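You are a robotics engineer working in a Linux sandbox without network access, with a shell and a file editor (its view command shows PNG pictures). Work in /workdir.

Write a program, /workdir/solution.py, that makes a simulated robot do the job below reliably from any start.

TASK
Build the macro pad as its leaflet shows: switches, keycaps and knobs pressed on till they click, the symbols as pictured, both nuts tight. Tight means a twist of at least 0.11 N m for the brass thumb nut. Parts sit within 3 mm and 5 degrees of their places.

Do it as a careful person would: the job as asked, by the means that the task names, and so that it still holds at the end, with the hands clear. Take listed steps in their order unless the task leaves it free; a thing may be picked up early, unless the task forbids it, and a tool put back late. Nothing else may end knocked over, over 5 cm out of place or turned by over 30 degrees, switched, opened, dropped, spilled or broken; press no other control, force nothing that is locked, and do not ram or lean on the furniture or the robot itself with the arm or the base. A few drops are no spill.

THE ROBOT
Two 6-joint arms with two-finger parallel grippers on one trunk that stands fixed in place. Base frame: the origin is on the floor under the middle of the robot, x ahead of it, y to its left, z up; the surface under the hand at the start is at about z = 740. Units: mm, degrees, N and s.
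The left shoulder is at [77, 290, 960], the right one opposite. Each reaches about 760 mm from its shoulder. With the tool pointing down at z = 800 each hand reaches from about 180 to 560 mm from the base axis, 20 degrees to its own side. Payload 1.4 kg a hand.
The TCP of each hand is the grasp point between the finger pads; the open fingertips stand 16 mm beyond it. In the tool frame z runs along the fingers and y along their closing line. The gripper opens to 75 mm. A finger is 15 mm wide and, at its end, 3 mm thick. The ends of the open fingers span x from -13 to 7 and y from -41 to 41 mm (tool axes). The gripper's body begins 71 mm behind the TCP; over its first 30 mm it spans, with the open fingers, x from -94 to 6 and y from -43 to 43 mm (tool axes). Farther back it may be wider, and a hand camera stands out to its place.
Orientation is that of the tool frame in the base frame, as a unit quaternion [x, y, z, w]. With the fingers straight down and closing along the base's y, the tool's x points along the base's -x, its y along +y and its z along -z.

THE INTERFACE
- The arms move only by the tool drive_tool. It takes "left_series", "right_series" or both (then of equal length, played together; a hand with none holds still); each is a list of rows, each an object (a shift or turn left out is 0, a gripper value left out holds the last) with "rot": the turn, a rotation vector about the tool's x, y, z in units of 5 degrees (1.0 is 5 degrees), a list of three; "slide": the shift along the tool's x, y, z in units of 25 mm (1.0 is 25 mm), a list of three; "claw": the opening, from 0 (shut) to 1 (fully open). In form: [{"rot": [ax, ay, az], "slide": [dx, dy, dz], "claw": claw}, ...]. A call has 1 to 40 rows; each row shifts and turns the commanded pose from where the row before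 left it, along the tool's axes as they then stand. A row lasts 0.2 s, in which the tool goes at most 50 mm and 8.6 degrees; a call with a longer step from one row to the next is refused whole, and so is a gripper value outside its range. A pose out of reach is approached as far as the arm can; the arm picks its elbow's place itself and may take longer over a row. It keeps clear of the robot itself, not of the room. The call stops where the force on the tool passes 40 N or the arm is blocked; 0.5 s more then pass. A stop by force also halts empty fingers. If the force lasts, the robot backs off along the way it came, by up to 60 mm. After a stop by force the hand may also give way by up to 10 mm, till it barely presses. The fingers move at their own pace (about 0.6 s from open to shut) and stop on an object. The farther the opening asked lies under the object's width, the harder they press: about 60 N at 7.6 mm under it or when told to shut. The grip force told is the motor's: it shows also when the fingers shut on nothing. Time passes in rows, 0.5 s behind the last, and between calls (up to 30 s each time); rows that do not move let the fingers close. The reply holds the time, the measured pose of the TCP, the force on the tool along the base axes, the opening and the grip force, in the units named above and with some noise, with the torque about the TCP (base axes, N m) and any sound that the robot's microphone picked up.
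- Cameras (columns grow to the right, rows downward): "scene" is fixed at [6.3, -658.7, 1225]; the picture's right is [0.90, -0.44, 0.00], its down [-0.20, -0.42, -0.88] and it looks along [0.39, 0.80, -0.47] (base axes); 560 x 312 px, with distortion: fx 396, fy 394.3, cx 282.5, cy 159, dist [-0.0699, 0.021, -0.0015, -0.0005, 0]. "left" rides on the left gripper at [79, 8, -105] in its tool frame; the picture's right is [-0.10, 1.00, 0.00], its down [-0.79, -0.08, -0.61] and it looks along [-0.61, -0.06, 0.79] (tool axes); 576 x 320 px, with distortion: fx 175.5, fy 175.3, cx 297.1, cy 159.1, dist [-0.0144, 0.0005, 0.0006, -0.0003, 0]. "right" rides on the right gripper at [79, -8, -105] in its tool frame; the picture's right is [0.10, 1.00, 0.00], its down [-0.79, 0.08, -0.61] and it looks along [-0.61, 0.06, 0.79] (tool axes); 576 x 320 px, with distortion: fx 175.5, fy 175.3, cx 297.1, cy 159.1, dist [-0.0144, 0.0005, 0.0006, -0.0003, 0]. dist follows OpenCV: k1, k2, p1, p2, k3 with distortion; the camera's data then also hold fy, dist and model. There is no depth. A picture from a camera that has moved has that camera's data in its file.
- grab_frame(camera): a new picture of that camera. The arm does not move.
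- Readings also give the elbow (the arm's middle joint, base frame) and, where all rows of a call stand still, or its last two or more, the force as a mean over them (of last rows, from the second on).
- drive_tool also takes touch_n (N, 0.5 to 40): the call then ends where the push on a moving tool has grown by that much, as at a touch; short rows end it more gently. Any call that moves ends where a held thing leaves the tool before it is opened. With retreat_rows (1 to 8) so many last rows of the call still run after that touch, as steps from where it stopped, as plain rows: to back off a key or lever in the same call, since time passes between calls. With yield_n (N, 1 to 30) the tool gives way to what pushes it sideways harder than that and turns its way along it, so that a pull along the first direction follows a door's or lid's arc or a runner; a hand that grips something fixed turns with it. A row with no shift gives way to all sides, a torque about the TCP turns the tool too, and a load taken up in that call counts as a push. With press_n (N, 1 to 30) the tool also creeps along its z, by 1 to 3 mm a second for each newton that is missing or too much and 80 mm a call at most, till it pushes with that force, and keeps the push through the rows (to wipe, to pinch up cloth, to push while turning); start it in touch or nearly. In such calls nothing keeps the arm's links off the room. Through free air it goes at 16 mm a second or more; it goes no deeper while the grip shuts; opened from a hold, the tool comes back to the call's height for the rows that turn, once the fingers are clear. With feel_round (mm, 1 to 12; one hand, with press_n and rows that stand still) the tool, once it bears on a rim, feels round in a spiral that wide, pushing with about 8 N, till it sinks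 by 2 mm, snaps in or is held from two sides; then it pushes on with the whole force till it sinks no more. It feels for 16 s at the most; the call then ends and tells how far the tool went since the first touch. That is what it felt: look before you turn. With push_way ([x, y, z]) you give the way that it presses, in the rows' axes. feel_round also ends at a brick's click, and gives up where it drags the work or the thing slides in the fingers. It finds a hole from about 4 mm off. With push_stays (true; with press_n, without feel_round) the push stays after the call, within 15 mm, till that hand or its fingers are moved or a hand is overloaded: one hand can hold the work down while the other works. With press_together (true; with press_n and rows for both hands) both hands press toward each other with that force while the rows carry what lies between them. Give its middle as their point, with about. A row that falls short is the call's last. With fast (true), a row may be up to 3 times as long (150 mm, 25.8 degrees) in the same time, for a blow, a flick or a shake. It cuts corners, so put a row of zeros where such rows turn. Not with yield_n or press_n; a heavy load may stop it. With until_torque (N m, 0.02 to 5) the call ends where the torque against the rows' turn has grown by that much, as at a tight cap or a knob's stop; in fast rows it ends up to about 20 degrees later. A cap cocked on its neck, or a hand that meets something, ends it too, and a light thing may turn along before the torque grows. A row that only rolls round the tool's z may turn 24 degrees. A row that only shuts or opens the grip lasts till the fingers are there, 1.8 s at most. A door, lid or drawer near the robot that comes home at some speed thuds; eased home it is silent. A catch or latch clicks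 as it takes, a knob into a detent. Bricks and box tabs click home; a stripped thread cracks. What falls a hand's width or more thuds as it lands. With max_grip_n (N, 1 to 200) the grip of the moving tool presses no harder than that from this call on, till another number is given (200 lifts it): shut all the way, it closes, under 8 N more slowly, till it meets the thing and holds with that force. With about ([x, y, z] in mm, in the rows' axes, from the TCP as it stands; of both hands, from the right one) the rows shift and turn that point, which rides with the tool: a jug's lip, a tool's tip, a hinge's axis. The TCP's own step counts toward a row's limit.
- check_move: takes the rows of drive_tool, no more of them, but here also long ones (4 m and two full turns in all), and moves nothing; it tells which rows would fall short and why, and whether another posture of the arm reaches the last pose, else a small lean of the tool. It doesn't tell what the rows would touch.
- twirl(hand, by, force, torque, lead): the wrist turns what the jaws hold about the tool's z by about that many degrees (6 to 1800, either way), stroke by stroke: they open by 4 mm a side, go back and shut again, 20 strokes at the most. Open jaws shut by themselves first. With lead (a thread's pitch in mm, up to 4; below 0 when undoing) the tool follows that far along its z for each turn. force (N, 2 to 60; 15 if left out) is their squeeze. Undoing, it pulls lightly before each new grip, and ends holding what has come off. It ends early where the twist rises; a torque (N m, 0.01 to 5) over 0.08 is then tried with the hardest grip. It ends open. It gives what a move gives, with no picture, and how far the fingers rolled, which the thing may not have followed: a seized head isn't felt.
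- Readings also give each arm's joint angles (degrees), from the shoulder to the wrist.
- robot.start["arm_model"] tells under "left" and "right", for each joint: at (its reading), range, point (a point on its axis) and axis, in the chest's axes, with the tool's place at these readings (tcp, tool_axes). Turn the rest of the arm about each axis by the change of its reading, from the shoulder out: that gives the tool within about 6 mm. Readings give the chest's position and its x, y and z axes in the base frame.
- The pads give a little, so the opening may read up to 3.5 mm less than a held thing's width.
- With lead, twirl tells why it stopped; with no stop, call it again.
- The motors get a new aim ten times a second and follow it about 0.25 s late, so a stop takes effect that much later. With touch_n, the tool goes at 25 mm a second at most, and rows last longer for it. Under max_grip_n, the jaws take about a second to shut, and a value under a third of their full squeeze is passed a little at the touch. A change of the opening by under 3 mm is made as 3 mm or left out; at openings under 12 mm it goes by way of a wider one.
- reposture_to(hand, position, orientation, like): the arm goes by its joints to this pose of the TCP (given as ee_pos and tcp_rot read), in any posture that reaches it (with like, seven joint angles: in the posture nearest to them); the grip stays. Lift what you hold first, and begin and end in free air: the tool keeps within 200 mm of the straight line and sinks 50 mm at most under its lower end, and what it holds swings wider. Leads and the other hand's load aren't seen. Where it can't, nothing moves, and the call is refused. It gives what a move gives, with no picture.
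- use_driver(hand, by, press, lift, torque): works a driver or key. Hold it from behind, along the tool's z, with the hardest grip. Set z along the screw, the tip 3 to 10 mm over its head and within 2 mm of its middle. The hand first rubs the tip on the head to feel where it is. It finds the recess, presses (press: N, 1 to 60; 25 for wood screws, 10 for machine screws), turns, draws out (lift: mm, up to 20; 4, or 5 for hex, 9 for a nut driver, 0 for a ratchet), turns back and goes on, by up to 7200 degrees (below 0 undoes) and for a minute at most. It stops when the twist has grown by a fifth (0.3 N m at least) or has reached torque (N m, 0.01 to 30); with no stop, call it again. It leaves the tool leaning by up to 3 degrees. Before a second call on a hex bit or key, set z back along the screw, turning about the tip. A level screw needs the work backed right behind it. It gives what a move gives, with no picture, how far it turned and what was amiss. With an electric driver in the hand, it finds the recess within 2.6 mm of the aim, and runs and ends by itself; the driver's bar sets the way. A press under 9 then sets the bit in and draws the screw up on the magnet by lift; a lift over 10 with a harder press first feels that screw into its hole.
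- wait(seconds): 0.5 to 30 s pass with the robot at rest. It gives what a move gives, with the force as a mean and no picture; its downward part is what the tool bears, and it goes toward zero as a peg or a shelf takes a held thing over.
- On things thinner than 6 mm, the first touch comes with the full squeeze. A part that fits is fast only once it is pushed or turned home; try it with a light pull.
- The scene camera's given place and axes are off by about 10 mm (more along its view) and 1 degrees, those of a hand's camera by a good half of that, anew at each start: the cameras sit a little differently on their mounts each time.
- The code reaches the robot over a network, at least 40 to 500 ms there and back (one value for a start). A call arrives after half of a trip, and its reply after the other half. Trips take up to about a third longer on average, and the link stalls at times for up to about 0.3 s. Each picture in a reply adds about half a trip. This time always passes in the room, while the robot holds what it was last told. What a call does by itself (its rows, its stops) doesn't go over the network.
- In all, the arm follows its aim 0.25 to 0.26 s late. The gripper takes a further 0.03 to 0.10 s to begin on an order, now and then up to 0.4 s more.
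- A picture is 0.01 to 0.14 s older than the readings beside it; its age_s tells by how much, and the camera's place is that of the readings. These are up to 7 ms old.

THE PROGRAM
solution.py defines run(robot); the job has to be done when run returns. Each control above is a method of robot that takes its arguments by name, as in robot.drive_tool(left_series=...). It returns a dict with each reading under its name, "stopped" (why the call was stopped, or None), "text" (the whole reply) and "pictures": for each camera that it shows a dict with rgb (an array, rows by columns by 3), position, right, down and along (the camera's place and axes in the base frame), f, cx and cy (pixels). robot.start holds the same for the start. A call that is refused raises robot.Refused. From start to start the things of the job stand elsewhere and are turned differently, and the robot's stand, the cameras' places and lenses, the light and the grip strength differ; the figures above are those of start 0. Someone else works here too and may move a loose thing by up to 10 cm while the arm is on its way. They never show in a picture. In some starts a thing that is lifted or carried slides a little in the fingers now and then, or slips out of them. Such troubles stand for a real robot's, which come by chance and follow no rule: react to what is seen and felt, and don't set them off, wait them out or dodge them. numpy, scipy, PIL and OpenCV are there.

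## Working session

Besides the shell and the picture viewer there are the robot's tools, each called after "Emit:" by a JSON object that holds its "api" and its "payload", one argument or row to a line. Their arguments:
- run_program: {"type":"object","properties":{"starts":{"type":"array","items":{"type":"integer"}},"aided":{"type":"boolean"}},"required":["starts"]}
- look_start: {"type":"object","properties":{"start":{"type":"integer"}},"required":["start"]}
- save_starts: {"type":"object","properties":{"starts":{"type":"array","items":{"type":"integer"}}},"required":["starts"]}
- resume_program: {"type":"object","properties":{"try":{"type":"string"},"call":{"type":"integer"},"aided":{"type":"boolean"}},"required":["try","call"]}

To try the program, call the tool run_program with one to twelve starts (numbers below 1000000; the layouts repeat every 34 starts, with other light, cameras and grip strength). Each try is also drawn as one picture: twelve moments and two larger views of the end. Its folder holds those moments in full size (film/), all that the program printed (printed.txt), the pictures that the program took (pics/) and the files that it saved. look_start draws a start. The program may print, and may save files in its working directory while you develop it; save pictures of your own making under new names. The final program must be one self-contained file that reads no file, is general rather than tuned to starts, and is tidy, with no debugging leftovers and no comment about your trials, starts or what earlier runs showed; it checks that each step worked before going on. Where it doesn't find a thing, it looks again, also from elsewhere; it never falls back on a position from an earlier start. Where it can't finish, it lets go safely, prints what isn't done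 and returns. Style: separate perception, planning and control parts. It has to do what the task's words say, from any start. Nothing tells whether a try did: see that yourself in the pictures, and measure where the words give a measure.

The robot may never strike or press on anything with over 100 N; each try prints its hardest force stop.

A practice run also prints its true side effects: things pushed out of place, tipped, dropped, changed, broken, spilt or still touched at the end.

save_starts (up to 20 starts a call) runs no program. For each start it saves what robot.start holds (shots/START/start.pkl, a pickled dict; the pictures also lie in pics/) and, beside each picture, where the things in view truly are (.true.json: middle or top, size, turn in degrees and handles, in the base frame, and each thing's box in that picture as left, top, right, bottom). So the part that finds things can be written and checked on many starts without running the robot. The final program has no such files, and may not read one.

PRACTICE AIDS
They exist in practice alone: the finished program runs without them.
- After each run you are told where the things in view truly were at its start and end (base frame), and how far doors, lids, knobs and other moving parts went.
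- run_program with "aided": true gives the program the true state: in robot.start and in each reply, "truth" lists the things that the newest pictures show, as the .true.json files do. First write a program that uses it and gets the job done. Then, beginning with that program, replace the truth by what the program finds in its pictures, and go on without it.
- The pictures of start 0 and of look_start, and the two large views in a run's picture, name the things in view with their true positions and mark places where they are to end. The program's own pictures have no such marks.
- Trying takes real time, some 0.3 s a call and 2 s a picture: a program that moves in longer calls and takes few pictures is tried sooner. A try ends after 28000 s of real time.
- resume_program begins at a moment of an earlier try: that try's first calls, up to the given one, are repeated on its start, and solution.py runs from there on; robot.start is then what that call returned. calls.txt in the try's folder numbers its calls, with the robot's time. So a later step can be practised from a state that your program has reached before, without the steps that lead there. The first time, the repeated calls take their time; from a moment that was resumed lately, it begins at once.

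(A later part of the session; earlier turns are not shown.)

```bash
cd /workdir; cat src/c_tracking.py src/e_estimation.py
```

```text
# =============================================================================
# Perception: pictures, and the poses of the large things from their edges
# =============================================================================
class Picture:
    """A hand camera's picture, with its lens and its pose in the world."""
    blur = 0.7

    def __init__(self, data):
        self.rgb = np.asarray(data["rgb"], np.float32)
        self.height, self.width = self.rgb.shape[:2]
        self.K = np.array([[data["f"], 0, data["cx"]], [0, data.get("fy", data["f"]), data["cy"]], [0, 0, 1]])
        self.dist = np.array(data.get("dist", np.zeros(5)), float)
        axes = np.array([data["right"], data["down"], data["along"]]).T
        self.reported = pose(Rotation.from_matrix(axes).as_matrix(), data["position"])
        self.pose = self.reported
        self.hidden = np.zeros((self.height, self.width), np.uint8)

    @property
    def eye(self):
        return self.pose[:3, 3]

    def local(self, points):
        return (np.asarray(points, float) - self.eye) @ self.pose[:3, :3]

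    def project(self, points):
        return self.project_local(self.local(points))

    def project_local(self, X):
        depth = np.maximum(X[..., 2], 1.0)
        x, y = X[..., 0] / depth, X[..., 1] / depth
        k1, k2, p1, p2 = self.dist[:4]
        r = np.minimum(x * x + y * y, 6.0)
        gain = 1 + k1 * r + k2 * r * r
        near = r < 6
        u = x * gain + near * (2 * p1 * x * y + p2 * (r + 2 * x * x))
        v = y * gain + near * (p1 * (r + 2 * y * y) + 2 * p2 * x * y)
        return np.stack([self.K[0, 0] * u + self.K[0, 2], self.K[1, 1] * v + self.K[1, 2]], -1)

    def rays(self, uv):
        xy = cv2.undistortPoints(np.array(uv, float).reshape(-1, 1, 2), self.K, self.dist).reshape(-1, 2)
        return np.c_[xy, np.ones(len(xy))] @ self.pose[:3, :3].T

    def on_level(self, uv, z):
        """Where the rays through these pixels meet the level z."""
        rays = self.rays(uv)
        return self.eye + rays * ((z - self.eye[2]) / np.minimum(rays[:, 2:], -1e-3))

    def sample(self, uv, image=None):
        uv = uv.astype(np.float32)
        return cv2.remap(self.rgb if image is None else image, uv[..., 0], uv[..., 1], cv2.INTER_LINEAR,
                         borderMode=cv2.BORDER_REPLICATE)

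    def outline(self, points):
        return cv2.convexHull(self.project(points).astype(np.float32))[:, 0]

    def hide(self, points, margin=1):
        """Marks the convex hull of the points as covered."""
        outline = [np.rint(np.clip(self.outline(points), -5000, 5000) * 8).astype(np.int32)]
        cv2.fillPoly(self.hidden, outline, 1, shift=3)
        cv2.polylines(self.hidden, outline, True, 1, 2 * margin, shift=3)

    def shows(self, uv):
        """Which pixels lie in the picture and off the robot's own hand."""
        uv = np.clip(uv, -9, 9999).astype(np.float32)
        flat = uv.reshape(-1, uv.shape[-2], 2)
        blocked = cv2.remap(self.hidden, flat[..., 0], flat[..., 1], cv2.INTER_NEAREST, borderValue=1)
        return blocked.reshape(uv.shape[:-1]) == 0


OUTLINE, CREASE, LINE = range(3)
WARM = np.array([1.0, 0.0, -1.0])
BRIGHT = np.array([1.0, 1.0, 1.0]) / 3
BLUISH = np.array([0.0, -0.5, 1.5])


def edge(a, b, face, other, contrast, kind=OUTLINE, spacing=4.0):
    """Samples along an edge between two faces, one to a row. `contrast` weighs the colours so that
    the step from outside to inside comes to about 1 or more, as a share of the brightness."""
    a, b = np.array(a, float), np.array(b, float)
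    count = max(2, round(np.linalg.norm(b - a) / spacing))
    points = a + np.outer((np.arange(count) + 0.5) / count, b - a)
    return np.c_[points, np.tile(np.r_[unit(b - a), face, other, contrast, kind], (count, 1))]


def rim(middle, half, z, face, contrast, kind=OUTLINE, hole=False, spacing=4.0, trim=0.0):
    """The four edges round a level rectangle, or round a rectangular hole."""
    rows = []
    for side in np.array([[1, 0, 0], [0, 1, 0], [-1, 0, 0], [0, -1, 0]], float):
        along = np.cross(UP, side)
        size = np.r_[half, 0]
        centre, reach = np.r_[middle, z] + side * size, along * (size - trim)
        rows.append(edge(centre - reach, centre + reach, face, -side if hole else side, contrast, kind, spacing))
    return np.vstack(rows)


def round_hole(y, radius, z, contrast):
    angles = np.linspace(0, 2 * np.pi, int(radius * 3) + 3, endpoint=False)
    out = np.c_[np.cos(angles), np.sin(angles), 0 * angles]
    same = np.ones((len(out), 1))
    return np.c_[out * radius + (0, y, z), np.cross(UP, out), same * UP, -out, same * contrast, same * CREASE]


def board_edges():
    rows = [rim((0, 0), MAT, 0, UP, -WARM / 0.25, CREASE, spacing=5)]
    for x in np.arange(-106, 100, 20.0):
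        rows.append(edge((x, -286, 0), (x, 274, 0), UP, (1, 0, 0), BRIGHT / 0.03, LINE, 10))
    for y in np.arange(-286, 280, 20.0):
        rows.append(edge((-106, y, 0), (94, y, 0), UP, (0, 1, 0), BRIGHT / 0.03, LINE, 10))
    for pad in PADS:
        rows += [rim(pad, (PAD_HALF, PAD_HALF), z, face, -BRIGHT / 0.4, trim=1)
                 for z, face in ((PAD_HEIGHT, UP), (0, -UP))]
    return np.vstack(rows)


def case_edges(open_sockets=range(5)):
    rows = [rim((0, 0), PLATE - 0.5, CASE_FEET - CASE_HEIGHT, -UP, -BRIGHT / 0.35, spacing=7),
            rim((0, 0), PLATE + (0.3, -0.1), -0.35, UP, -BRIGHT / 0.35, spacing=3)]
    rows += [rim((0, SOCKETS_Y[i]), (SOCKET_HALF + 0.1,) * 2, 0, UP, BLUISH / 0.4, CREASE, True, 3, 1)
             for i in open_sockets]
    return np.vstack(rows)


def frame_edges(loose=True):
    rows = [rim((0, 0), PLATE, FRAME_HEIGHT, UP, WARM / 0.5, spacing=3, trim=4),
            rim((0, 0), PLATE - 0.5, 0.4, -UP, WARM / 0.5, spacing=5, trim=4),
            rim((0, WINDOW_Y), WINDOW - 0.2, FRAME_HEIGHT, UP, WARM / 0.5, hole=True, spacing=3, trim=1)]
    if loose:
        rows += [round_hole(y, 3.0, FRAME_HEIGHT, WARM / 0.6) for y in STUDS_Y]
        rows += [round_hole(y, 6.2, FRAME_HEIGHT, WARM / 0.6) for y in SHAFTS_Y]
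    return np.vstack(rows)


def finger_edges(opening):
    rows, dark, front = [], -BRIGHT / 0.5, (1, 0, 0)
    for side in (-1, 1):
        outer = [(FINGER_FRONT, side * (opening / 2 + thick), z) for z, _, thick in FINGER]
        inner = [(FINGER_FRONT, side * opening / 2, z) for z, _, _ in FINGER]
        back = [(x, side * opening / 2, z) for z, x, _ in FINGER]
        inward = (0, -side, 0)
        rows += [edge(outer[0], outer[1], front, unit((0, side, 0.17)), dark, spacing=2),
                 edge(outer[1], outer[2], front, unit((0, side, 0.4)), dark, spacing=2)[:10],
                 edge(inner[0], inner[1], front, inward, dark, spacing=2),
                 edge(inner[0], back[0], inward, UP, dark, spacing=2)[1:],
                 edge(back[0], back[1], inward, (-0.8, 0, 0.6), dark, spacing=2)]
    return np.vstack(rows)


def corners(low, high):
    return np.array(np.meshgrid(*zip(low, high))).reshape(3, -1).T.astype(float)


def hand_hulls(opening):
    """The fingers and the palm as convex sets of points in the tool frame."""
    hulls = [corners(*PALM), corners((-52, -opening / 2 - 26, -80), (8, opening / 2 + 26, -58))]
    for side in (-1, 1):
        rings = [corners((x, side * opening / 2, z), (FINGER_FRONT, side * (opening / 2 + thick), z))
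                 for z, x, thick in FINGER]
        hulls += [np.vstack(pair) for pair in zip(rings, rings[1:])]
    return hulls


def box(T, low, high):
    """A box as its middle's pose and its half sizes."""
    low, high = np.array(low, float), np.array(high, float)
    return T @ pose(p=(low + high) / 2), (high - low) / 2


def frame_boxes():
    """The wooden frame as four boxes round its window."""
    (x, y), (a, b) = PLATE, WINDOW
    spans = [(-x, -y, -a, y), (a, -y, x, y), (-a, -y, a, WINDOW_Y - b), (-a, WINDOW_Y + b, a, y)]
    return [box(np.eye(4), (x0, y0, 0), (x1, y1, FRAME_HEIGHT)) for x0, y0, x1, y1 in spans]


def behind(eye, points, boxes):
    """Which points are hidden from the eye by one of the boxes."""
    hidden = np.zeros(len(points), bool)
    for T, half in boxes:
        start = (eye - T[:3, 3]) @ T[:3, :3]
        ray = (points - eye) @ T[:3, :3] + 1e-9
        a, b = (-half - start) / ray, (half - start) / ray
        enter, leave = np.minimum(a, b).max(1), np.maximum(a, b).min(1)
        hidden |= (enter < leave) & (leave > 0) & (enter < 1)
    return hidden


def spread(shift, turn_deg):
    """Covariance of a pose from its spread in mm and degrees (one value, or one for each axis)."""
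    return np.diag(np.r_[np.broadcast_to(shift, 3), np.radians(np.broadcast_to(turn_deg, 3))] ** 2 + 1e-12)


class Body:
    """A rigid thing that is followed by its edges; without a covariance it stands fixed."""

    def __init__(self, edges, T=np.eye(4), covariance=None, boxes=()):
        self.edges, self.pose, self.covariance, self.boxes = edges, T, covariance, boxes
        self.seen, self.found, self.lost = 0, 0, False

    def solids(self):
        return [(self.pose @ T, half) for T, half in self.boxes]


class EdgeFit:
    """Moves the camera and the free bodies till their edges lie on those of the picture."""
    STEP = 0.5

    def __init__(self, picture, covariance, bodies, screens=()):
        self.picture, self.bodies, self.screens = picture, bodies, list(screens)
        self.free = [picture] + [body for body in bodies if body.covariance is not None]
        self.first = [thing.pose for thing in self.free]
        self.prior = np.zeros((6 * len(self.free),) * 2)
        for i, block in enumerate([covariance] + [body.covariance for body in self.free[1:]]):
            self.prior[6 * i:6 * i + 6, 6 * i:6 * i + 6] = block
        self.root = np.linalg.cholesky(self.prior)
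        self.x = np.zeros(len(self.prior))
        self.covariance = self.prior

    def _set(self, x):
        self.x = x
        for thing, first, step in zip(self.free, self.first, (self.root @ x).reshape(-1, 6)):
            thing.pose = nudged(first, step)

    def _look(self, reach, lines):
        """For every visible sample: how the picture answers along its normal, and its Jacobian."""
        picture = self.picture
        owner = np.concatenate([np.full(len(body.edges), i) for i, body in enumerate(self.bodies)])
        rows = np.vstack([np.c_[apply(body.pose, body.edges[:, :3]),
                                (body.edges[:, 3:12].reshape(-1, 3) @ body.pose[:3, :3].T).reshape(-1, 9),
                                body.edges[:, 12:]] for body in self.bodies])
        X, kind = rows[:, :3], rows[:, 15]
        view = unit(picture.eye - X)
        front, other = (view * rows[:, 6:9]).sum(1), (view * rows[:, 9:12]).sum(1)
        local = picture.local(X)
        keep = np.where(kind == OUTLINE, front * other < 0, front > 0.15) & (local[:, 2] > 20)
        keep &= (kind != LINE) | (lines & (front * picture.K[0, 0] > 0.45 * local[:, 2]))
        keep[keep] = picture.shows(picture.project_local(local[keep])[None])[0] if keep.any() else []
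        outward = np.where(kind[:, None] == OUTLINE, rows[:, 6:9] + rows[:, 9:12], rows[:, 9:12])
        boxes = self.screens + [solid for body in self.bodies for solid in body.solids()]
        keep[keep] = ~behind(picture.eye, X[keep] + 0.8 * outward[keep] + 0.2 * view[keep], boxes)
        rows, X, kind, local, owner, outward = (a[keep] for a in (rows, X, kind, local, owner, outward))
        if not len(rows):
            return None

        uv = picture.project_local(local)
        tangent = unit(picture.project(X + 0.5 * rows[:, 3:6]) - uv)
        normal = tangent[:, ::-1] * (1, -1)
        normal *= np.sign(((picture.project(X + outward) - uv) * normal).sum(1))[:, None]
        offsets = np.arange(-reach - 2, reach + 2.1, self.STEP)
        path = uv[:, None] + normal[:, None] * offsets[:, None]
        width = np.where(kind == LINE, 2.5, 1.0)[:, None, None] * tangent[:, None]
        colours = sum(picture.sample(path + k * width) for k in (-1, -0.5, 0, 0.5, 1)) / 5
        value = np.einsum("ijk,ik->ij", colours, rows[:, 12:15])
        light = colours.mean(2)
        light = (light[:, :-8] + light[:, 8:]) / 2 + 10
        step = value[:, 2:-6] - value[:, 6:-2]
        ridge = value[:, 4:-4] - (value[:, :-8] + value[:, 8:]) / 2
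        answer = np.where(kind[:, None] == LINE, ridge, step)
        clear = picture.shows(path)
        answer *= clear[:, :-8] & clear[:, 8:]

        pull = np.c_[normal, -(normal * local[:, :2]).sum(1) / local[:, 2]] * picture.K[0, 0] / local[:, 2:]
        pull = pull @ picture.pose[:3, :3].T
        J = np.zeros((len(X), len(self.x)))
        J[:, :6] = -np.c_[pull, np.cross(X - picture.eye, pull)]
        for i, body in enumerate(self.free[1:], 1):
            own = owner == self.bodies.index(body)
            J[own, 6 * i:6 * i + 6] = np.c_[pull, np.cross(X - body.pose[:3, 3], pull)][own]
        return offsets[4:-4], answer, answer / light, J @ self.root, kind, owner

    def search(self, reach):
        """Finds the best match within the priors, from far off, by ever narrower random trials."""
        seen = self._look(reach, False)
        if seen is None:
            return
        offsets, _, strength, J, _, _ = seen
        strength, J = strength[::2], J[::2]
        score = np.clip(strength - 0.2, 0, 0.8).astype(np.float32)
        random = np.random.default_rng(0)
        mean, root = self.x, 1.3 * np.eye(len(self.x))
        for blur in reach / self.STEP * 0.3 * 0.72 ** np.arange(7):
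            width = 2 * int(blur) + 1
            soft = cv2.blur(cv2.dilate(score, np.ones((1, width))), (width, 1), borderType=cv2.BORDER_CONSTANT)
            trials = mean + random.standard_normal((500, len(mean))) @ root.T
            index = np.rint(((trials - self.x) @ J.T - offsets[0]) / self.STEP).astype(int)
            total = soft[np.arange(len(J)), np.clip(index, 0, len(offsets) - 1)].sum(1) - 0.5 * (trials ** 2).sum(1)
            best = trials[np.argsort(-total)[:40]]
            mean = best.mean(0)
            root = np.linalg.cholesky(0.75 * np.cov(best.T) + 0.25 * root @ root.T)
        self._set(mean)

    def refine(self, reach, lines=False):
        """Robust least squares on the nearest edges."""
        seen = self._look(reach, lines)
        if seen is None:
            return
        offsets, answer, strength, J, kind, owner = seen
        peak = (answer[:, 1:-1] >= answer[:, :-2]) & (answer[:, 1:-1] > answer[:, 2:])
        peak &= (answer[:, :-2] > 0) & (answer[:, 2:] > 0) & (strength[:, 1:-1] > 0.35)
        merit = peak * np.minimum(strength[:, 1:-1], 1.5) * np.exp(-0.5 * (offsets[1:-1] / (0.7 * reach)) ** 2)
        at, each = merit.argmax(1) + 1, np.arange(len(J))
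        left, top, right = (answer[each, at + k] for k in (-1, 0, 1))
        miss = offsets[at] + self.STEP * 0.5 * (left - right) / np.minimum(left - 2 * top + right, -1e-6)
        trust = peak.any(1) * np.minimum(strength[each, at], 1) / np.where(kind == LINE, 0.9, 0.7) ** 2
        step = np.zeros(len(self.x))
        for scale in np.geomspace(max(reach / 2, 0.4), max(reach / 6, 0.4), 5):
            weight = trust / (1 + ((miss - J @ step) / scale) ** 2) ** 2
            normal = (J.T * weight) @ J + np.eye(len(step))
            step = np.linalg.solve(normal, (J.T * weight) @ miss - self.x)
        self.covariance = self.root @ np.linalg.solve(normal, self.root.T)
        good = (trust > 0) & (np.abs(miss - J @ step) < 0.8)
        for i, body in enumerate(self.bodies):
            own = (owner == i) & (kind != LINE)
            body.seen, body.found = own.sum(), (own & good).sum()
        self._set(self.x + step)

    def run(self, reach):
        while reach > 5:
            self.search(reach)
            reach /= 2.5
        for reach, lines in ((4, False), (2.5, False), (2, True), (1.5, True)):
            self.refine(reach, lines)
        return self

    def block(self, thing):
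        i = 6 * self.free.index(thing)
        return self.covariance[i:i + 6, i:i + 6]

    def share_found(self):
        return sum(body.found for body in self.bodies) / (sum(body.seen for body in self.bodies) + 10)


# =============================================================================
# Perception: where a hand truly is
# =============================================================================
class HandModel:
    """Maps joint readings to the true pose of the camera and the tool in the world. A Kalman filter
    learns the errors of the stand, the wrist and the joints from the pictures."""
    STAND, WRIST, OFFSET, GAIN, LEAD, LOCAL = (slice(i, i + 6) for i in range(0, 36, 6))
    MIDDLE = np.radians([15, 40, 80, 60, 90, 0])
    LOCAL_SPREAD = np.radians([0.15, 0.15, 0.2, 0.25, 0.2, 0.3])

    def __init__(self, kinematics, picture):
        self.kinematics = kinematics
        self.given_mount = inverse(kinematics.tool) @ picture.reported
        self.mount, self.mount_covariance = self.given_mount, spread((5, 5, 6), 0.5)
        self.begin(np.eye(4))

    def begin(self, board):
        """Starts afresh from a rough pose of the board in the base frame."""
        self.stand = inverse(board)
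        self.x = np.zeros(36)
        self.x[self.LEAD] = (-0.4, 0, 0, 0, 0, 0)
        self.P = np.diag(np.r_[np.diag(spread((1, 1, 3), 0.3)), np.diag(spread(5, 2)),
                               np.radians([1, 1, 1.5, 2, 2, 2]) ** 2, np.full(6, 0.015 ** 2),
                               np.full(6, 0.25 ** 2), self.LOCAL_SPREAD ** 2])
        H = carry(self.stand[:3, 3])
        self.P[self.STAND, self.STAND] += H @ spread((12, 12, 0), (0, 0, 2)) @ H.T

    @property
    def base(self):
        """The base frame's pose in the world."""
        return nudged(self.stand, self.x[self.STAND])

    def _camera_on_wrist(self):
        return nudged(np.eye(4), self.x[self.WRIST]) @ self.given_mount

    def _shift(self, lead):
        return self.x[self.OFFSET] + self.x[self.LOCAL] + self.x[self.LEAD] * np.clip(lead, -0.012, 0.012)

    def _true_joints(self, q, lead):
        return q + self._shift(lead) + self.x[self.GAIN] * (q - self.MIDDLE)

    def camera(self, q, lead):
        return self.base @ self.kinematics.forward(self._true_joints(q, lead)) @ self._camera_on_wrist()

    def tool(self, q, lead=0.0):
        return self.camera(q, lead) @ inverse(self.mount)

    def joints(self, T, lead=0.0):
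        """The readings at which the tool has the pose T, or each pose of a stack."""
        q = self.kinematics.solve(inverse(self.base) @ T @ self.mount @ inverse(self._camera_on_wrist()))
        return self.MIDDLE + (q - self._shift(lead) - self.MIDDLE) / (1 + self.x[self.GAIN])

    def jacobian(self, q, lead, point):
        """How a point that rides with the hand moves, in the world, with each joint."""
        base = self.base
        T, J = self.kinematics.jacobian(self._true_joints(q, lead))
        R = np.kron(np.eye(2), base[:3, :3])
        return carry(point - apply(base, T[:3, 3])) @ R @ J

    def predict(self, q, lead):
        """The camera's pose, its covariance and its derivative by the filter's state."""
        camera, base = self.camera(q, lead), self.base
        eye = camera[:3, 3]
        wrist = base @ self.kinematics.forward(self._true_joints(q, lead))
        J = self.jacobian(q, lead, eye)
        H = np.hstack([carry(eye - base[:3, 3]), carry(eye - wrist[:3, 3]) @ np.kron(np.eye(2), wrist[:3, :3]),
                       J, J * (q - self.MIDDLE), J * np.clip(lead, -0.012, 0.012), J])
        return camera, H @ self.P @ H.T, H

    def moved(self, step):
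        """What was learned of the last posture fades with the way that the joints go."""
        keep = np.ones(36)
        keep[self.LOCAL] = np.exp(-0.02 - np.linalg.norm(step) / 1.5 - np.abs(step))
        self.x = self.x * keep
        self.P = self.P * np.outer(keep, keep)
        self.P[self.LOCAL, self.LOCAL] += np.diag((1 - keep[self.LOCAL] ** 2) * self.LOCAL_SPREAD ** 2)

    def learn(self, H, step, before, after):
        """Takes in a fit that moved the camera by `step` and narrowed its covariance."""
        information = np.linalg.inv(after) - np.linalg.inv(before)
        gain = self.P @ H.T @ np.linalg.inv(np.eye(6) + information @ (H @ self.P @ H.T + spread(0.1, 0.03)))
        self.x = self.x + gain @ np.linalg.solve(after, step)
        self.P = self.P - gain @ information @ H @ self.P
        self.P = (self.P + self.P.T) / 2

    def fit_mount(self, picture, opening):
        """Refines the camera's place on the hand from the outline of the empty fingers."""
        picture.pose = self.mount
        wide = self.mount_covariance[2, 2] > 4
        fit = EdgeFit(picture, self.mount_covariance, [Body(finger_edges(opening))]).run(14 if wide else 4)
        if fit.share_found() > 0.55:
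            self.mount, self.mount_covariance = picture.pose, fit.block(picture) + spread(0.03, 0.001)
        return fit.share_found() > 0.55
```

```bash
cd /workdir; cat src/d_parts.py src/f_survey.py
```

```text
# =============================================================================
# Perception: the small parts, by drawing them and comparing with the pictures
# =============================================================================
def mat_colour(picture):
    """The mat's colour in this picture, by which all other colours are measured."""
    spots = np.array([(x, y, 0) for x in (-105, -100, -12, 98, 106) for y in range(-280, 281, 10)]
                     + [(x, y, 0) for x in range(-80, 81, 20) for y in (-280, -180, -150, 150, 180, 280)], float)
    uv = picture.project(spots)
    clear = picture.shows(uv[None])[0] & (picture.local(spots)[:, 2] > 30)
    return np.median(picture.sample(uv[None, clear])[0], 0) if clear.sum() > 10 else np.full(3, picture.rgb.mean())


def shades(colours, reference):
    """Colours against a reference, as redness, blueness and brightness."""
    red, green, blue = np.moveaxis(np.log((colours + 6) / (reference + 6)), -1, 0)
    return np.stack([red - green, blue - green, (red + green + blue) / 3], -1)


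def oddness(pictures, kind, middle):
    """How badly the colour round this point suits a kind of part, in squared deviations."""
    core = middle + np.array(np.meshgrid(*[(-4, -2, 0, 2, 4)] * 2, (-3, 0, 3))).reshape(3, -1).T
    seen = np.vstack([shades(p.sample(p.project(core)[None])[0], mat_colour(p)) for p in pictures])
    mean, deviation = LOOKS[kind.name]
    return (((np.median(seen, 0) - mean) / deviation) ** 2).sum()


def smoothing(count, sigma):
    weights = np.exp(-0.5 * ((np.arange(count)[:, None] - np.arange(count)) / sigma) ** 2)
    return (weights / weights.sum(1, keepdims=True)).astype(np.float32)


class Patch:
    """The piece of a picture round a part. Each face of the part may take a colour of its own, near that of
    its material; slow changes of brightness, such as shadows, count little."""
    FINE, NOISE, FIRM, KEEP = 3, 0.07, 0.001, 0.15

    def __init__(self, picture, middle, radius=17.0):
        self.picture, self.middle = picture, np.array(middle, float)
        ball = picture.project(middle + radius * np.vstack([np.eye(3), -np.eye(3), unit(corners([-1] * 3, [1] * 3))]))
        self.low = np.floor(ball.min(0))
        self.size = tuple(np.clip(np.ceil(ball.max(0)) - self.low + 1, 8, 80).astype(int)[::-1])
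        height, width = self.size
        self.uv = self.low + np.stack(np.meshgrid(np.arange(width), np.arange(height)), -1)
        self.valid = picture.shows(self.uv).astype(np.float32)
        self.pixel = (np.arange(height * self.FINE)[:, None] // self.FINE * width
                      + np.arange(width * self.FINE) // self.FINE).ravel()
        self.blur, self.wide = ([smoothing(n, sigma) for n in self.size] for sigma in (picture.blur, 2.0))
        self.norm = (1 - self.KEEP) / (self.wide[0] @ self.valid @ self.wide[1].T + 1e-6)
        self.light = mat_colour(picture).astype(np.float32)
        self.seen = self._detail(self._cut(np.zeros((1, 2)))[0])

    def _cut(self, shifts):
        """The patch at each of these shifts: shifts by colours by rows by columns."""
        uv = (self.uv + shifts[:, None, None]).reshape(-1, self.size[1], 2)
        return np.moveaxis((self.picture.sample(uv) / self.light).reshape(len(shifts), *self.size, 3), -1, 1)

    def _detail(self, layers):
        layers = layers * self.valid
        layers = layers - self.wide[0] @ layers @ self.wide[1].T * self.norm * self.valid
        return layers.reshape(*layers.shape[:-2], -1)

    def _labels(self, kind, T):
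        eye = (self.picture.eye - T[:3, 3]) @ T[:3, :3]
        faces = np.flatnonzero(((eye - kind.middles) * kind.normals).sum(1) > 0)
        uv = (self.picture.project(apply(T, kind.points)) - self.low + 0.5) * self.FINE - 0.5
        uv = np.rint(np.clip(uv, -999, 999) * 16).astype(np.int32)
        labels = np.zeros(np.multiply(self.size, self.FINE), np.uint8)
        for i in faces[np.argsort(-np.abs(kind.middles[faces, 2] - eye[2]))]:
            cv2.fillConvexPoly(labels, uv[kind.spans[i]], kind.labels[i], shift=4)
        return labels

    def _layers(self, kind, T):
        """The labels in view, the detail that each adds to the picture and how firm its colour is."""
        labels = self._labels(kind, T).ravel()
        used = np.flatnonzero(np.bincount(labels))
        index = np.zeros(used[-1] + 1, int)
        index[used] = np.arange(len(used))
        cover = np.bincount(index[labels] * self.valid.size + self.pixel, minlength=len(used) * self.valid.size)
        cover = cover.astype(np.float32).reshape(-1, *self.size) / self.FINE ** 2
        firm = kind.firmness[used] * (self.FIRM * ((cover * self.valid).sum((1, 2)) + 2))[:, None, None]
        return used, self._detail(self.blur[0] @ cover @ self.blur[1].T), firm

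    @staticmethod
    def _normal(weighted, layers, firm):
        normal = np.einsum("ij,kl->ikjl", weighted @ layers.T, np.eye(3))
        each = np.arange(len(layers))
        normal[each, :, each, :] += firm
        return normal.reshape(3 * len(layers), -1)

    def scanner(self, places):
        """A function that tells, for a part at each of these places, how much of the detail it explains."""
        stack = self._detail(self._cut(self.picture.project(places) - self.picture.project(self.middle)))
        energy = (stack ** 2).sum((1, 2)).mean()
        plain = (stack @ self._detail(self.valid)) ** 2 / (self._detail(self.valid) ** 2).sum()

        def scan(kind, R):
            used, layers, firm = self._layers(kind, pose(R, self.middle + kind.depth(R) * UP - 8 * UP))
            pull = np.einsum("ikl,il->ik", firm, kind.colours[used])
            match = (stack.reshape(-1, layers.shape[1]) @ layers.T).reshape(len(places), 3, -1)
            match = (match.transpose(0, 2, 1) + pull).reshape(len(places), -1)
            explained = (match.T * np.linalg.solve(self._normal(layers, layers, firm), match.T)).sum(0)
            return (explained - (pull * kind.colours[used]).sum() - plain.sum(1)) / np.sqrt(energy)

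        return scan

    def explain(self, kind, T):
        """The best colours for the part in this pose; returns what that gains over no part at all."""
        used, layers, firm = self._layers(kind, T)
        pull, weight = np.einsum("ikl,il->ik", firm, kind.colours[used]), np.ones(self.valid.size, np.float32)
        for _ in range(2):
            weighted = layers * weight
            colours = np.linalg.solve(self._normal(weighted, layers, firm), (weighted @ self.seen.T + pull).ravel())
            colours = colours.reshape(-1, 3)
            rest = self.seen - colours.T.astype(np.float32) @ layers
            weight = 1 / (1 + (rest ** 2).sum(0) / self.NOISE ** 2)
        odd = colours - kind.colours[used]
        palette = kind.colours.astype(np.float32)
        palette[used] = colours
        cost = np.einsum("ik,ikl,il", odd, firm, odd) / self.NOISE ** 2 - np.log(weight).sum()
        return self.plain() - cost, (palette, layers, rest, weight)

    def plain(self):
        flat = self._detail(self.valid)
        rest = self.seen - np.outer(self.seen @ flat / (flat @ flat + 1e-6), flat)
        return np.log1p((rest ** 2).sum(0) / self.NOISE ** 2).sum()

    def draw(self, kind, T, palette):
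        image = cv2.resize(palette.take(self._labels(kind, T), 0), self.size[::-1], interpolation=cv2.INTER_AREA)
        return self.blur[0] @ np.moveaxis(image, -1, 0) @ self.blur[1].T

    def slope(self, kind, pairs, state):
        """Normal equations for steps from the first toward the second pose of each pair."""
        palette, layers, rest, weight = state
        J = self._detail(np.array([self.draw(kind, b, palette) - self.draw(kind, a, palette) for a, b in pairs])) / 2
        weighted = layers * weight
        J = J - J @ weighted.T @ np.linalg.inv(weighted @ layers.T + 3 * np.eye(len(layers), dtype=np.float32)) @ layers
        pull = (J * weight).reshape(len(J), -1) / self.NOISE ** 2
        return pull @ J.reshape(len(J), -1).T, pull @ rest.ravel()


def fit_part(patches, kind, T, moves, limits, rounds=5):
    """Refines a part's pose by the nudges `moves`, each about as often as its limit says at the most.
    Returns what the part explains of the patches, and the pose."""
    def judge(x):
        found = [patch.explain(kind, nudged(T, x @ moves)) for patch in patches]
        return sum(gain for gain, _ in found) - ((x / limits) ** 2).sum(), x, [state for _, state in found]

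    gain, x, states = judge(np.zeros(len(moves)))
    for _ in range(rounds):
        pairs = [(nudged(T, x @ moves - move), nudged(T, x @ moves + move)) for move in moves]
        normal, pull = np.diag(0.2 + 1.0 / limits ** 2), -x / limits ** 2
        for patch, state in zip(patches, states):
            more = patch.slope(kind, pairs, state)
            normal, pull = normal + more[0], pull + more[1]
        step = np.linalg.solve(normal, pull)
        trials = (judge(x + stride * step) for stride in (2.5, 1))
        better = next((trial for trial in trials if trial[0] > gain), None)
        if better is None:
            break
        gain, x, states = better
    return gain, nudged(T, x @ moves)


def freedoms(kind, T, tipping=True, slack=(4.0, 4.0, 1.0), slack_deg=8.0):
    """The nudges (0.4 mm or 2.5 degrees) that a part standing or lying about may take, and their limits."""
    axes = list(T[:3, :2].T) * bool(tipping) + [T[:3, 2]] * bool(kind.period)
    moves = [np.r_[0.4 * axis, 0, 0, 0] for axis in np.eye(3)] + [np.r_[0, 0, 0, np.radians(2.5) * a] for a in axes]
    return np.array(moves), np.r_[np.divide(slack, 0.4), [slack_deg / 2.5] * len(axes)]


def resting(kind, R, xy, floor=ground):
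    return pose(R, np.r_[xy[:2], floor(xy) + kind.depth(R)])


def scan_kinds(pictures, kinds, xy, reach, floor):
    """For every kind and attitude the best place round xy: (score, kind, pose), the best first."""
    steps = np.arange(-reach, reach + 0.1, 1.5)
    places = np.array([(xy[0] + x, xy[1] + y, 8) for x in steps for y in steps if np.hypot(x, y) < reach + 1])
    places[:, 2] += floor(places)
    middle = np.r_[xy[:2], floor(xy) + 8]
    scanners = [Patch(picture, middle).scanner(places) for picture in pictures]
    found = []
    for kind in kinds:
        for R in kind.attitudes():
            scores = sum(scan(kind, R) for scan in scanners)
            found.append((scores.max(), kind, resting(kind, R, places[scores.argmax()], floor)))
    return sorted(found, key=lambda entry: -entry[0])


def same_way(kind, A, B):
    """Whether two poses of a part differ too little to be told apart by a rough search."""
    turned = wrap(yaw_of(inverse(A) @ B), kind.period) if kind.period and tilt_of(A) < 1 else 0
    return A[:3, 2] @ B[:3, 2] > 0.85 and abs(turned) < 40


def likely_kinds(pictures, kinds, middle):
    """The kinds whose colour is seen at or near this point."""
    near = middle + np.array([(0, 0, 0), (4, 0, 0), (-4, 0, 0), (0, 4, 0), (0, -4, 0)])
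    odd = np.array([min(oddness(pictures, kind, point) for point in near) for kind in kinds])
    return [kind for kind, value in zip(kinds, odd) if value < odd.min() + 22]


def recognise(pictures, kinds, xy, reach=9.0, floor=ground):
    """What lies round xy, and how: (merit for each picture, kind, pose), the best first."""
    kinds = likely_kinds(pictures, kinds, np.r_[xy[:2], floor(xy) + 8])
    rough = []
    for rank, (_, kind, T) in enumerate(scan_kinds(pictures, kinds, xy, reach, floor)):
        rivals = [U for other, U in rough if other is kind]
        first = not any((tilt_of(U) < 1) == (tilt_of(T) < 1) for U in rivals)
        if not any(same_way(kind, T, U) for U in rivals) and (len(rough) < 4 or first and rank < 60):
            rough.append((kind, T))
    patches = [Patch(picture, rough[0][1][:3, 3], 19) for picture in pictures]

    def judge(kind, T, rounds):
        tipped = 1 < tilt_of(T) < 179
        gain, T = fit_part(patches, kind, T, *freedoms(kind, T, tipped, (4.0, 4.0, 3.0 if tipped else 1.0)), rounds)
        return gain / len(patches) - 6 * min(oddness(pictures, kind, T[:3, 3]), 40) - 8 * (tilt_of(T) > 1), kind, T

    found = sorted((judge(kind, T, 2) for kind, T in rough), key=lambda entry: -entry[0])
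    found = [judge(kind, T, 4) if merit > 0.7 * found[0][0] else (merit, kind, T) for merit, kind, T in found]
    return sorted(found, key=lambda entry: -entry[0])


def slid(picture, kind, T, slack=1.0):
    """What a part explains of one picture, and its pose, when it may only slide on the level."""
    moves = np.c_[0.4 * np.eye(3)[:2], np.zeros((2, 3))]
    return fit_part([Patch(picture, T[:3, 3])], kind, T, moves, np.full(2, slack / 0.4), 4)


def symbol_votes(picture, kind, T):
    """How well a keycap's symbol suits the picture at each quarter turn; one picture's say is limited."""
    T = slid(picture, kind, T)[1]
    gains = np.array([slid(picture, kind, T @ pose(rot_z(90 * quarter)))[0] for quarter in range(4)])
    return np.maximum(gains - gains.max(), -40)


# =============================================================================
# Perception: what lies on the table
# =============================================================================
class TopView:
    """A grid over the table on which pictures are laid, to find spots that differ from all round them."""
    CELL = 2.5

    def __init__(self, ground):
        x, y = np.arange(-280, 360, self.CELL), np.arange(-500, 501, self.CELL)
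        xy = np.stack(np.meshgrid(x, y, indexing="ij"), -1)
        self.points = np.dstack([xy, ground(xy) + 7])
        self.on_board = (np.abs(xy) < BOARD).all(-1)
        self.by_board = ~self.on_board & (np.abs(xy) < BOARD + 70).all(-1)
        self.grain = np.where((np.abs(xy) < MAT - 8).all(-1)[..., None], (0.25, 0.1, 0.16), (0.45, 0.13, 0.22))
        self.weight, self.contrast, self.foreign = np.zeros((3, *xy.shape[:2]))

    def _visible(self, picture, uv, solids):
        own = picture.hidden.copy()
        for T, half in solids:
            for piece in pieces(T, half):
                if picture.local(piece)[:, 2].min() > 10:
                    picture.hide(piece)
        visible, picture.hidden = picture.shows(uv), own
        return visible

    def add(self, picture, solids):
        """Lays in one picture; what the known solids cover in it is left out."""
        uv, ray = picture.project(self.points), picture.eye - self.points
        far = np.linalg.norm(ray, axis=-1)
        valid = (picture.local(self.points)[..., 2] > 50) & (far < 480) & (ray[..., 2] > 0.42 * far)
        valid &= self._visible(picture, uv, solids)
        red, green, blue = np.moveaxis(np.log(picture.sample(np.clip(uv, -9, 999)) + 12), -1, 0)
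        colours = np.dstack([(red + green + blue) / 3, red - green - 0.45 * (red - blue), red - blue])
        usual = np.zeros(valid.shape, bool)
        for area in (self.on_board, self.by_board):
            if (valid & area).sum() > 200:
                odd = (colours - np.median(colours[valid & area], 0)) / (0.9, 0.13, 0.2)
                usual |= (np.linalg.norm(odd, axis=-1) < 1) & (self.on_board | (area is self.by_board))
        contrast, sides = np.full(valid.shape, 3.0), np.zeros(valid.shape)
        for way in np.array([(1, 0), (-1, 0), (0, 1), (0, -1)]):
            gap = np.max([np.where(np.roll(valid, k * way, (0, 1)), np.linalg.norm(
                (colours - np.roll(colours, k * way, (0, 1))) / self.grain, axis=-1), -1) for k in (9, 14)], 0)
            contrast, sides = np.minimum(contrast, np.where(gap < 0, 3, gap)), sides + (gap >= 0)
        weight = valid * (sides >= 3) * (300 / far) ** 2 * ray[..., 2] / far
        self.weight += weight
        self.contrast += weight * contrast
        self.foreign += weight * ~usual

    def spots(self, least=0.6):
        """The places that stand out, the clearest first; wide areas that are neither mat nor wood are left out."""
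        def disc(radius):
            return cv2.getStructuringElement(cv2.MORPH_ELLIPSE, (2 * round(radius / self.CELL) + 1,) * 2)

        foreign = ((self.foreign >= 0.5 * self.weight) & ~self.on_board).astype(np.uint8)
        foreign = cv2.erode(cv2.morphologyEx(foreign, cv2.MORPH_CLOSE, disc(5)), disc(28))
        score = cv2.GaussianBlur(self.contrast, (0, 0), 1.6) / (cv2.GaussianBlur(self.weight, (0, 0), 1.6) + 0.3)
        self.score = score * (1 - cv2.dilate(foreign & (self.weight > 0), disc(45)))
        peaks = (score == cv2.dilate(score, disc(9))) & (self.score > least)
        order = np.argsort(-score[peaks])
        return list(zip(score[peaks][order], self.points[peaks][order]))


def pieces(T, half, longest=45.0):
    """The corners of a box, cut into pieces short enough for the lens to keep their edges straight."""
    cuts = [np.linspace(-size, size, int(size / longest) + 2) for size in half]
    return [apply(T, corners((cuts[0][i], cuts[1][j], cuts[2][k]), (cuts[0][i + 1], cuts[1][j + 1], cuts[2][k + 1])))
            for i, j, k in np.ndindex(*[len(cut) - 1 for cut in cuts])]


def find_slab(pictures, level, evidence, template, middle, yaws, reach):
    """Finds a large flat thing. `evidence` turns a picture's colours at this level into numbers, and `template`
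    tells what they should be at points in the thing's own frame. Returns the pose that suits them best."""
    cell, size = 4.0, 85
    steps = np.arange(-size - round(reach / cell), size + round(reach / cell) + 1) * cell
    points = np.dstack([*np.meshgrid(middle[0] + steps, middle[1] + steps, indexing="ij"),
                        np.full((len(steps),) * 2, level)])
    total = np.zeros(points.shape[:2], np.float32)
    for picture in pictures:
        uv = picture.project(points)
        valid = picture.shows(uv) & (picture.local(points)[..., 2] > 50)
        if valid.any():
            total[valid] += evidence(picture, picture.sample(np.clip(uv, -9, 999))[valid])
    local = np.dstack(np.meshgrid(*[np.arange(-size, size + 1) * cell] * 2, indexing="ij"))
    scores = np.array([cv2.matchTemplate(total, template(local @ rot_z(yaw)[:2, :2]).astype(np.float32), cv2.TM_CCORR)
                       for yaw in yaws])
    best, i, j = np.unravel_index(scores.argmax(), scores.shape)
    return pose(rot_z(yaws[best]), points[i + size, j + size])


def inside(points, half, middle=(0, 0)):
    return (np.abs(points[..., :2] - middle) < half).all(-1)


def find_board(pictures, table_z):
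    """The board's pose in the base frame, roughly: a cool mat on warm wood, with the orange frame on it."""
    def warmth(picture, colours):
        value = np.log((colours[:, 0] + 6) / (colours[:, 2] + 6))
        return np.clip(value - np.quantile(value, 0.7), -0.45, 0.8) + 0.2

    def template(points):
        return (inside(points, BOARD + 36) - 2.0 * inside(points, MAT)) + 3 * inside(points, PLATE, (FRAME_X, 0))

    T = find_slab(pictures, table_z + 8 - TABLE_Z, warmth, template, (440, 0), np.arange(-20, 21, 2.0), 220)
    return raised(T, -8)


def find_frame(pictures, last):
    """The wooden frame's pose from its colour, near the last one."""
    def orange(picture, colours):
        return np.clip(shades(colours, mat_colour(picture))[:, 0], 0.3, 0.6) - 0.35

    def template(points):
        return 2.0 * inside(points, PLATE) - inside(points, PLATE + 14) - 2 * inside(points, WINDOW, (0, WINDOW_Y))

    yaws = yaw_of(last) + np.arange(-180, 180, 3.0)
    return raised(find_slab(pictures, last[2, 3] + FRAME_HEIGHT, orange, template, last[:2, 3], yaws, 160), -FRAME_HEIGHT)


def find_case(pictures, last):
    """The bare case's pose from its darkness, near the last one."""
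    def dark(picture, colours):
        return np.clip(-shades(colours, mat_colour(picture))[:, 2], 0.1, 0.5) - 0.2

    def template(points):
        return 2.0 * inside(points, PLATE) - inside(points, PLATE + 14)

    yaws = yaw_of(last) + np.arange(-60, 61, 2.0)
    return raised(find_slab(pictures, last[2, 3] - 6, dark, template, last[:2, 3], yaws, 120), 6)


def find_leaflet(pictures):
    """The leaflet's foot and yaw, from the edges where its pale paper meets the warm wood."""
    width = LEAFLET[0]
    border = np.array([(0, y, 0, 0, 0, -1) for y in np.linspace(10 - width, width - 10, 24)]
                      + [(0, side * width, z, 0, side, 0) for side in (-1, 1) for z in np.linspace(10, 90, 9)])
    grid = np.array(np.meshgrid(range(-9, 10), range(-9, 10), np.arange(-5, 6) * 0.35)).reshape(3, -1).T
    best = np.array([BOARD[0] + 110, 0, 0])
    for step in (9, 2):
        trials = best + step * grid
        axes = Rotation.from_euler("ZY", np.c_[trials[:, 2], 0 * trials[:, 2] + LEAFLET_LEAN], degrees=True).as_matrix()
        feet = np.c_[trials[:, :2], 0 * trials[:, 2] + TABLE_Z][:, None]
        inner, outer = ((border[:, :3] + side * (1 + step) * border[:, 3:]) @ axes.transpose(0, 2, 1) + feet
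                        for side in (-1, 1))
        score = np.zeros(len(trials))
        for picture in pictures:
            warmth = cv2.GaussianBlur(np.log((picture.rgb[..., 0] + 6) / (picture.rgb[..., 2] + 6)), (0, 0), 1)
            a, b = picture.project(inner), picture.project(outer)
            change = picture.sample(np.clip(b, -9, 999), warmth) - picture.sample(np.clip(a, -9, 999), warmth)
            score += (np.clip(change, -0.1, 0.3) * picture.shows(a) * picture.shows(b)).sum(1)
        best = trials[score.argmax()]
    return best[:2], best[2]
```

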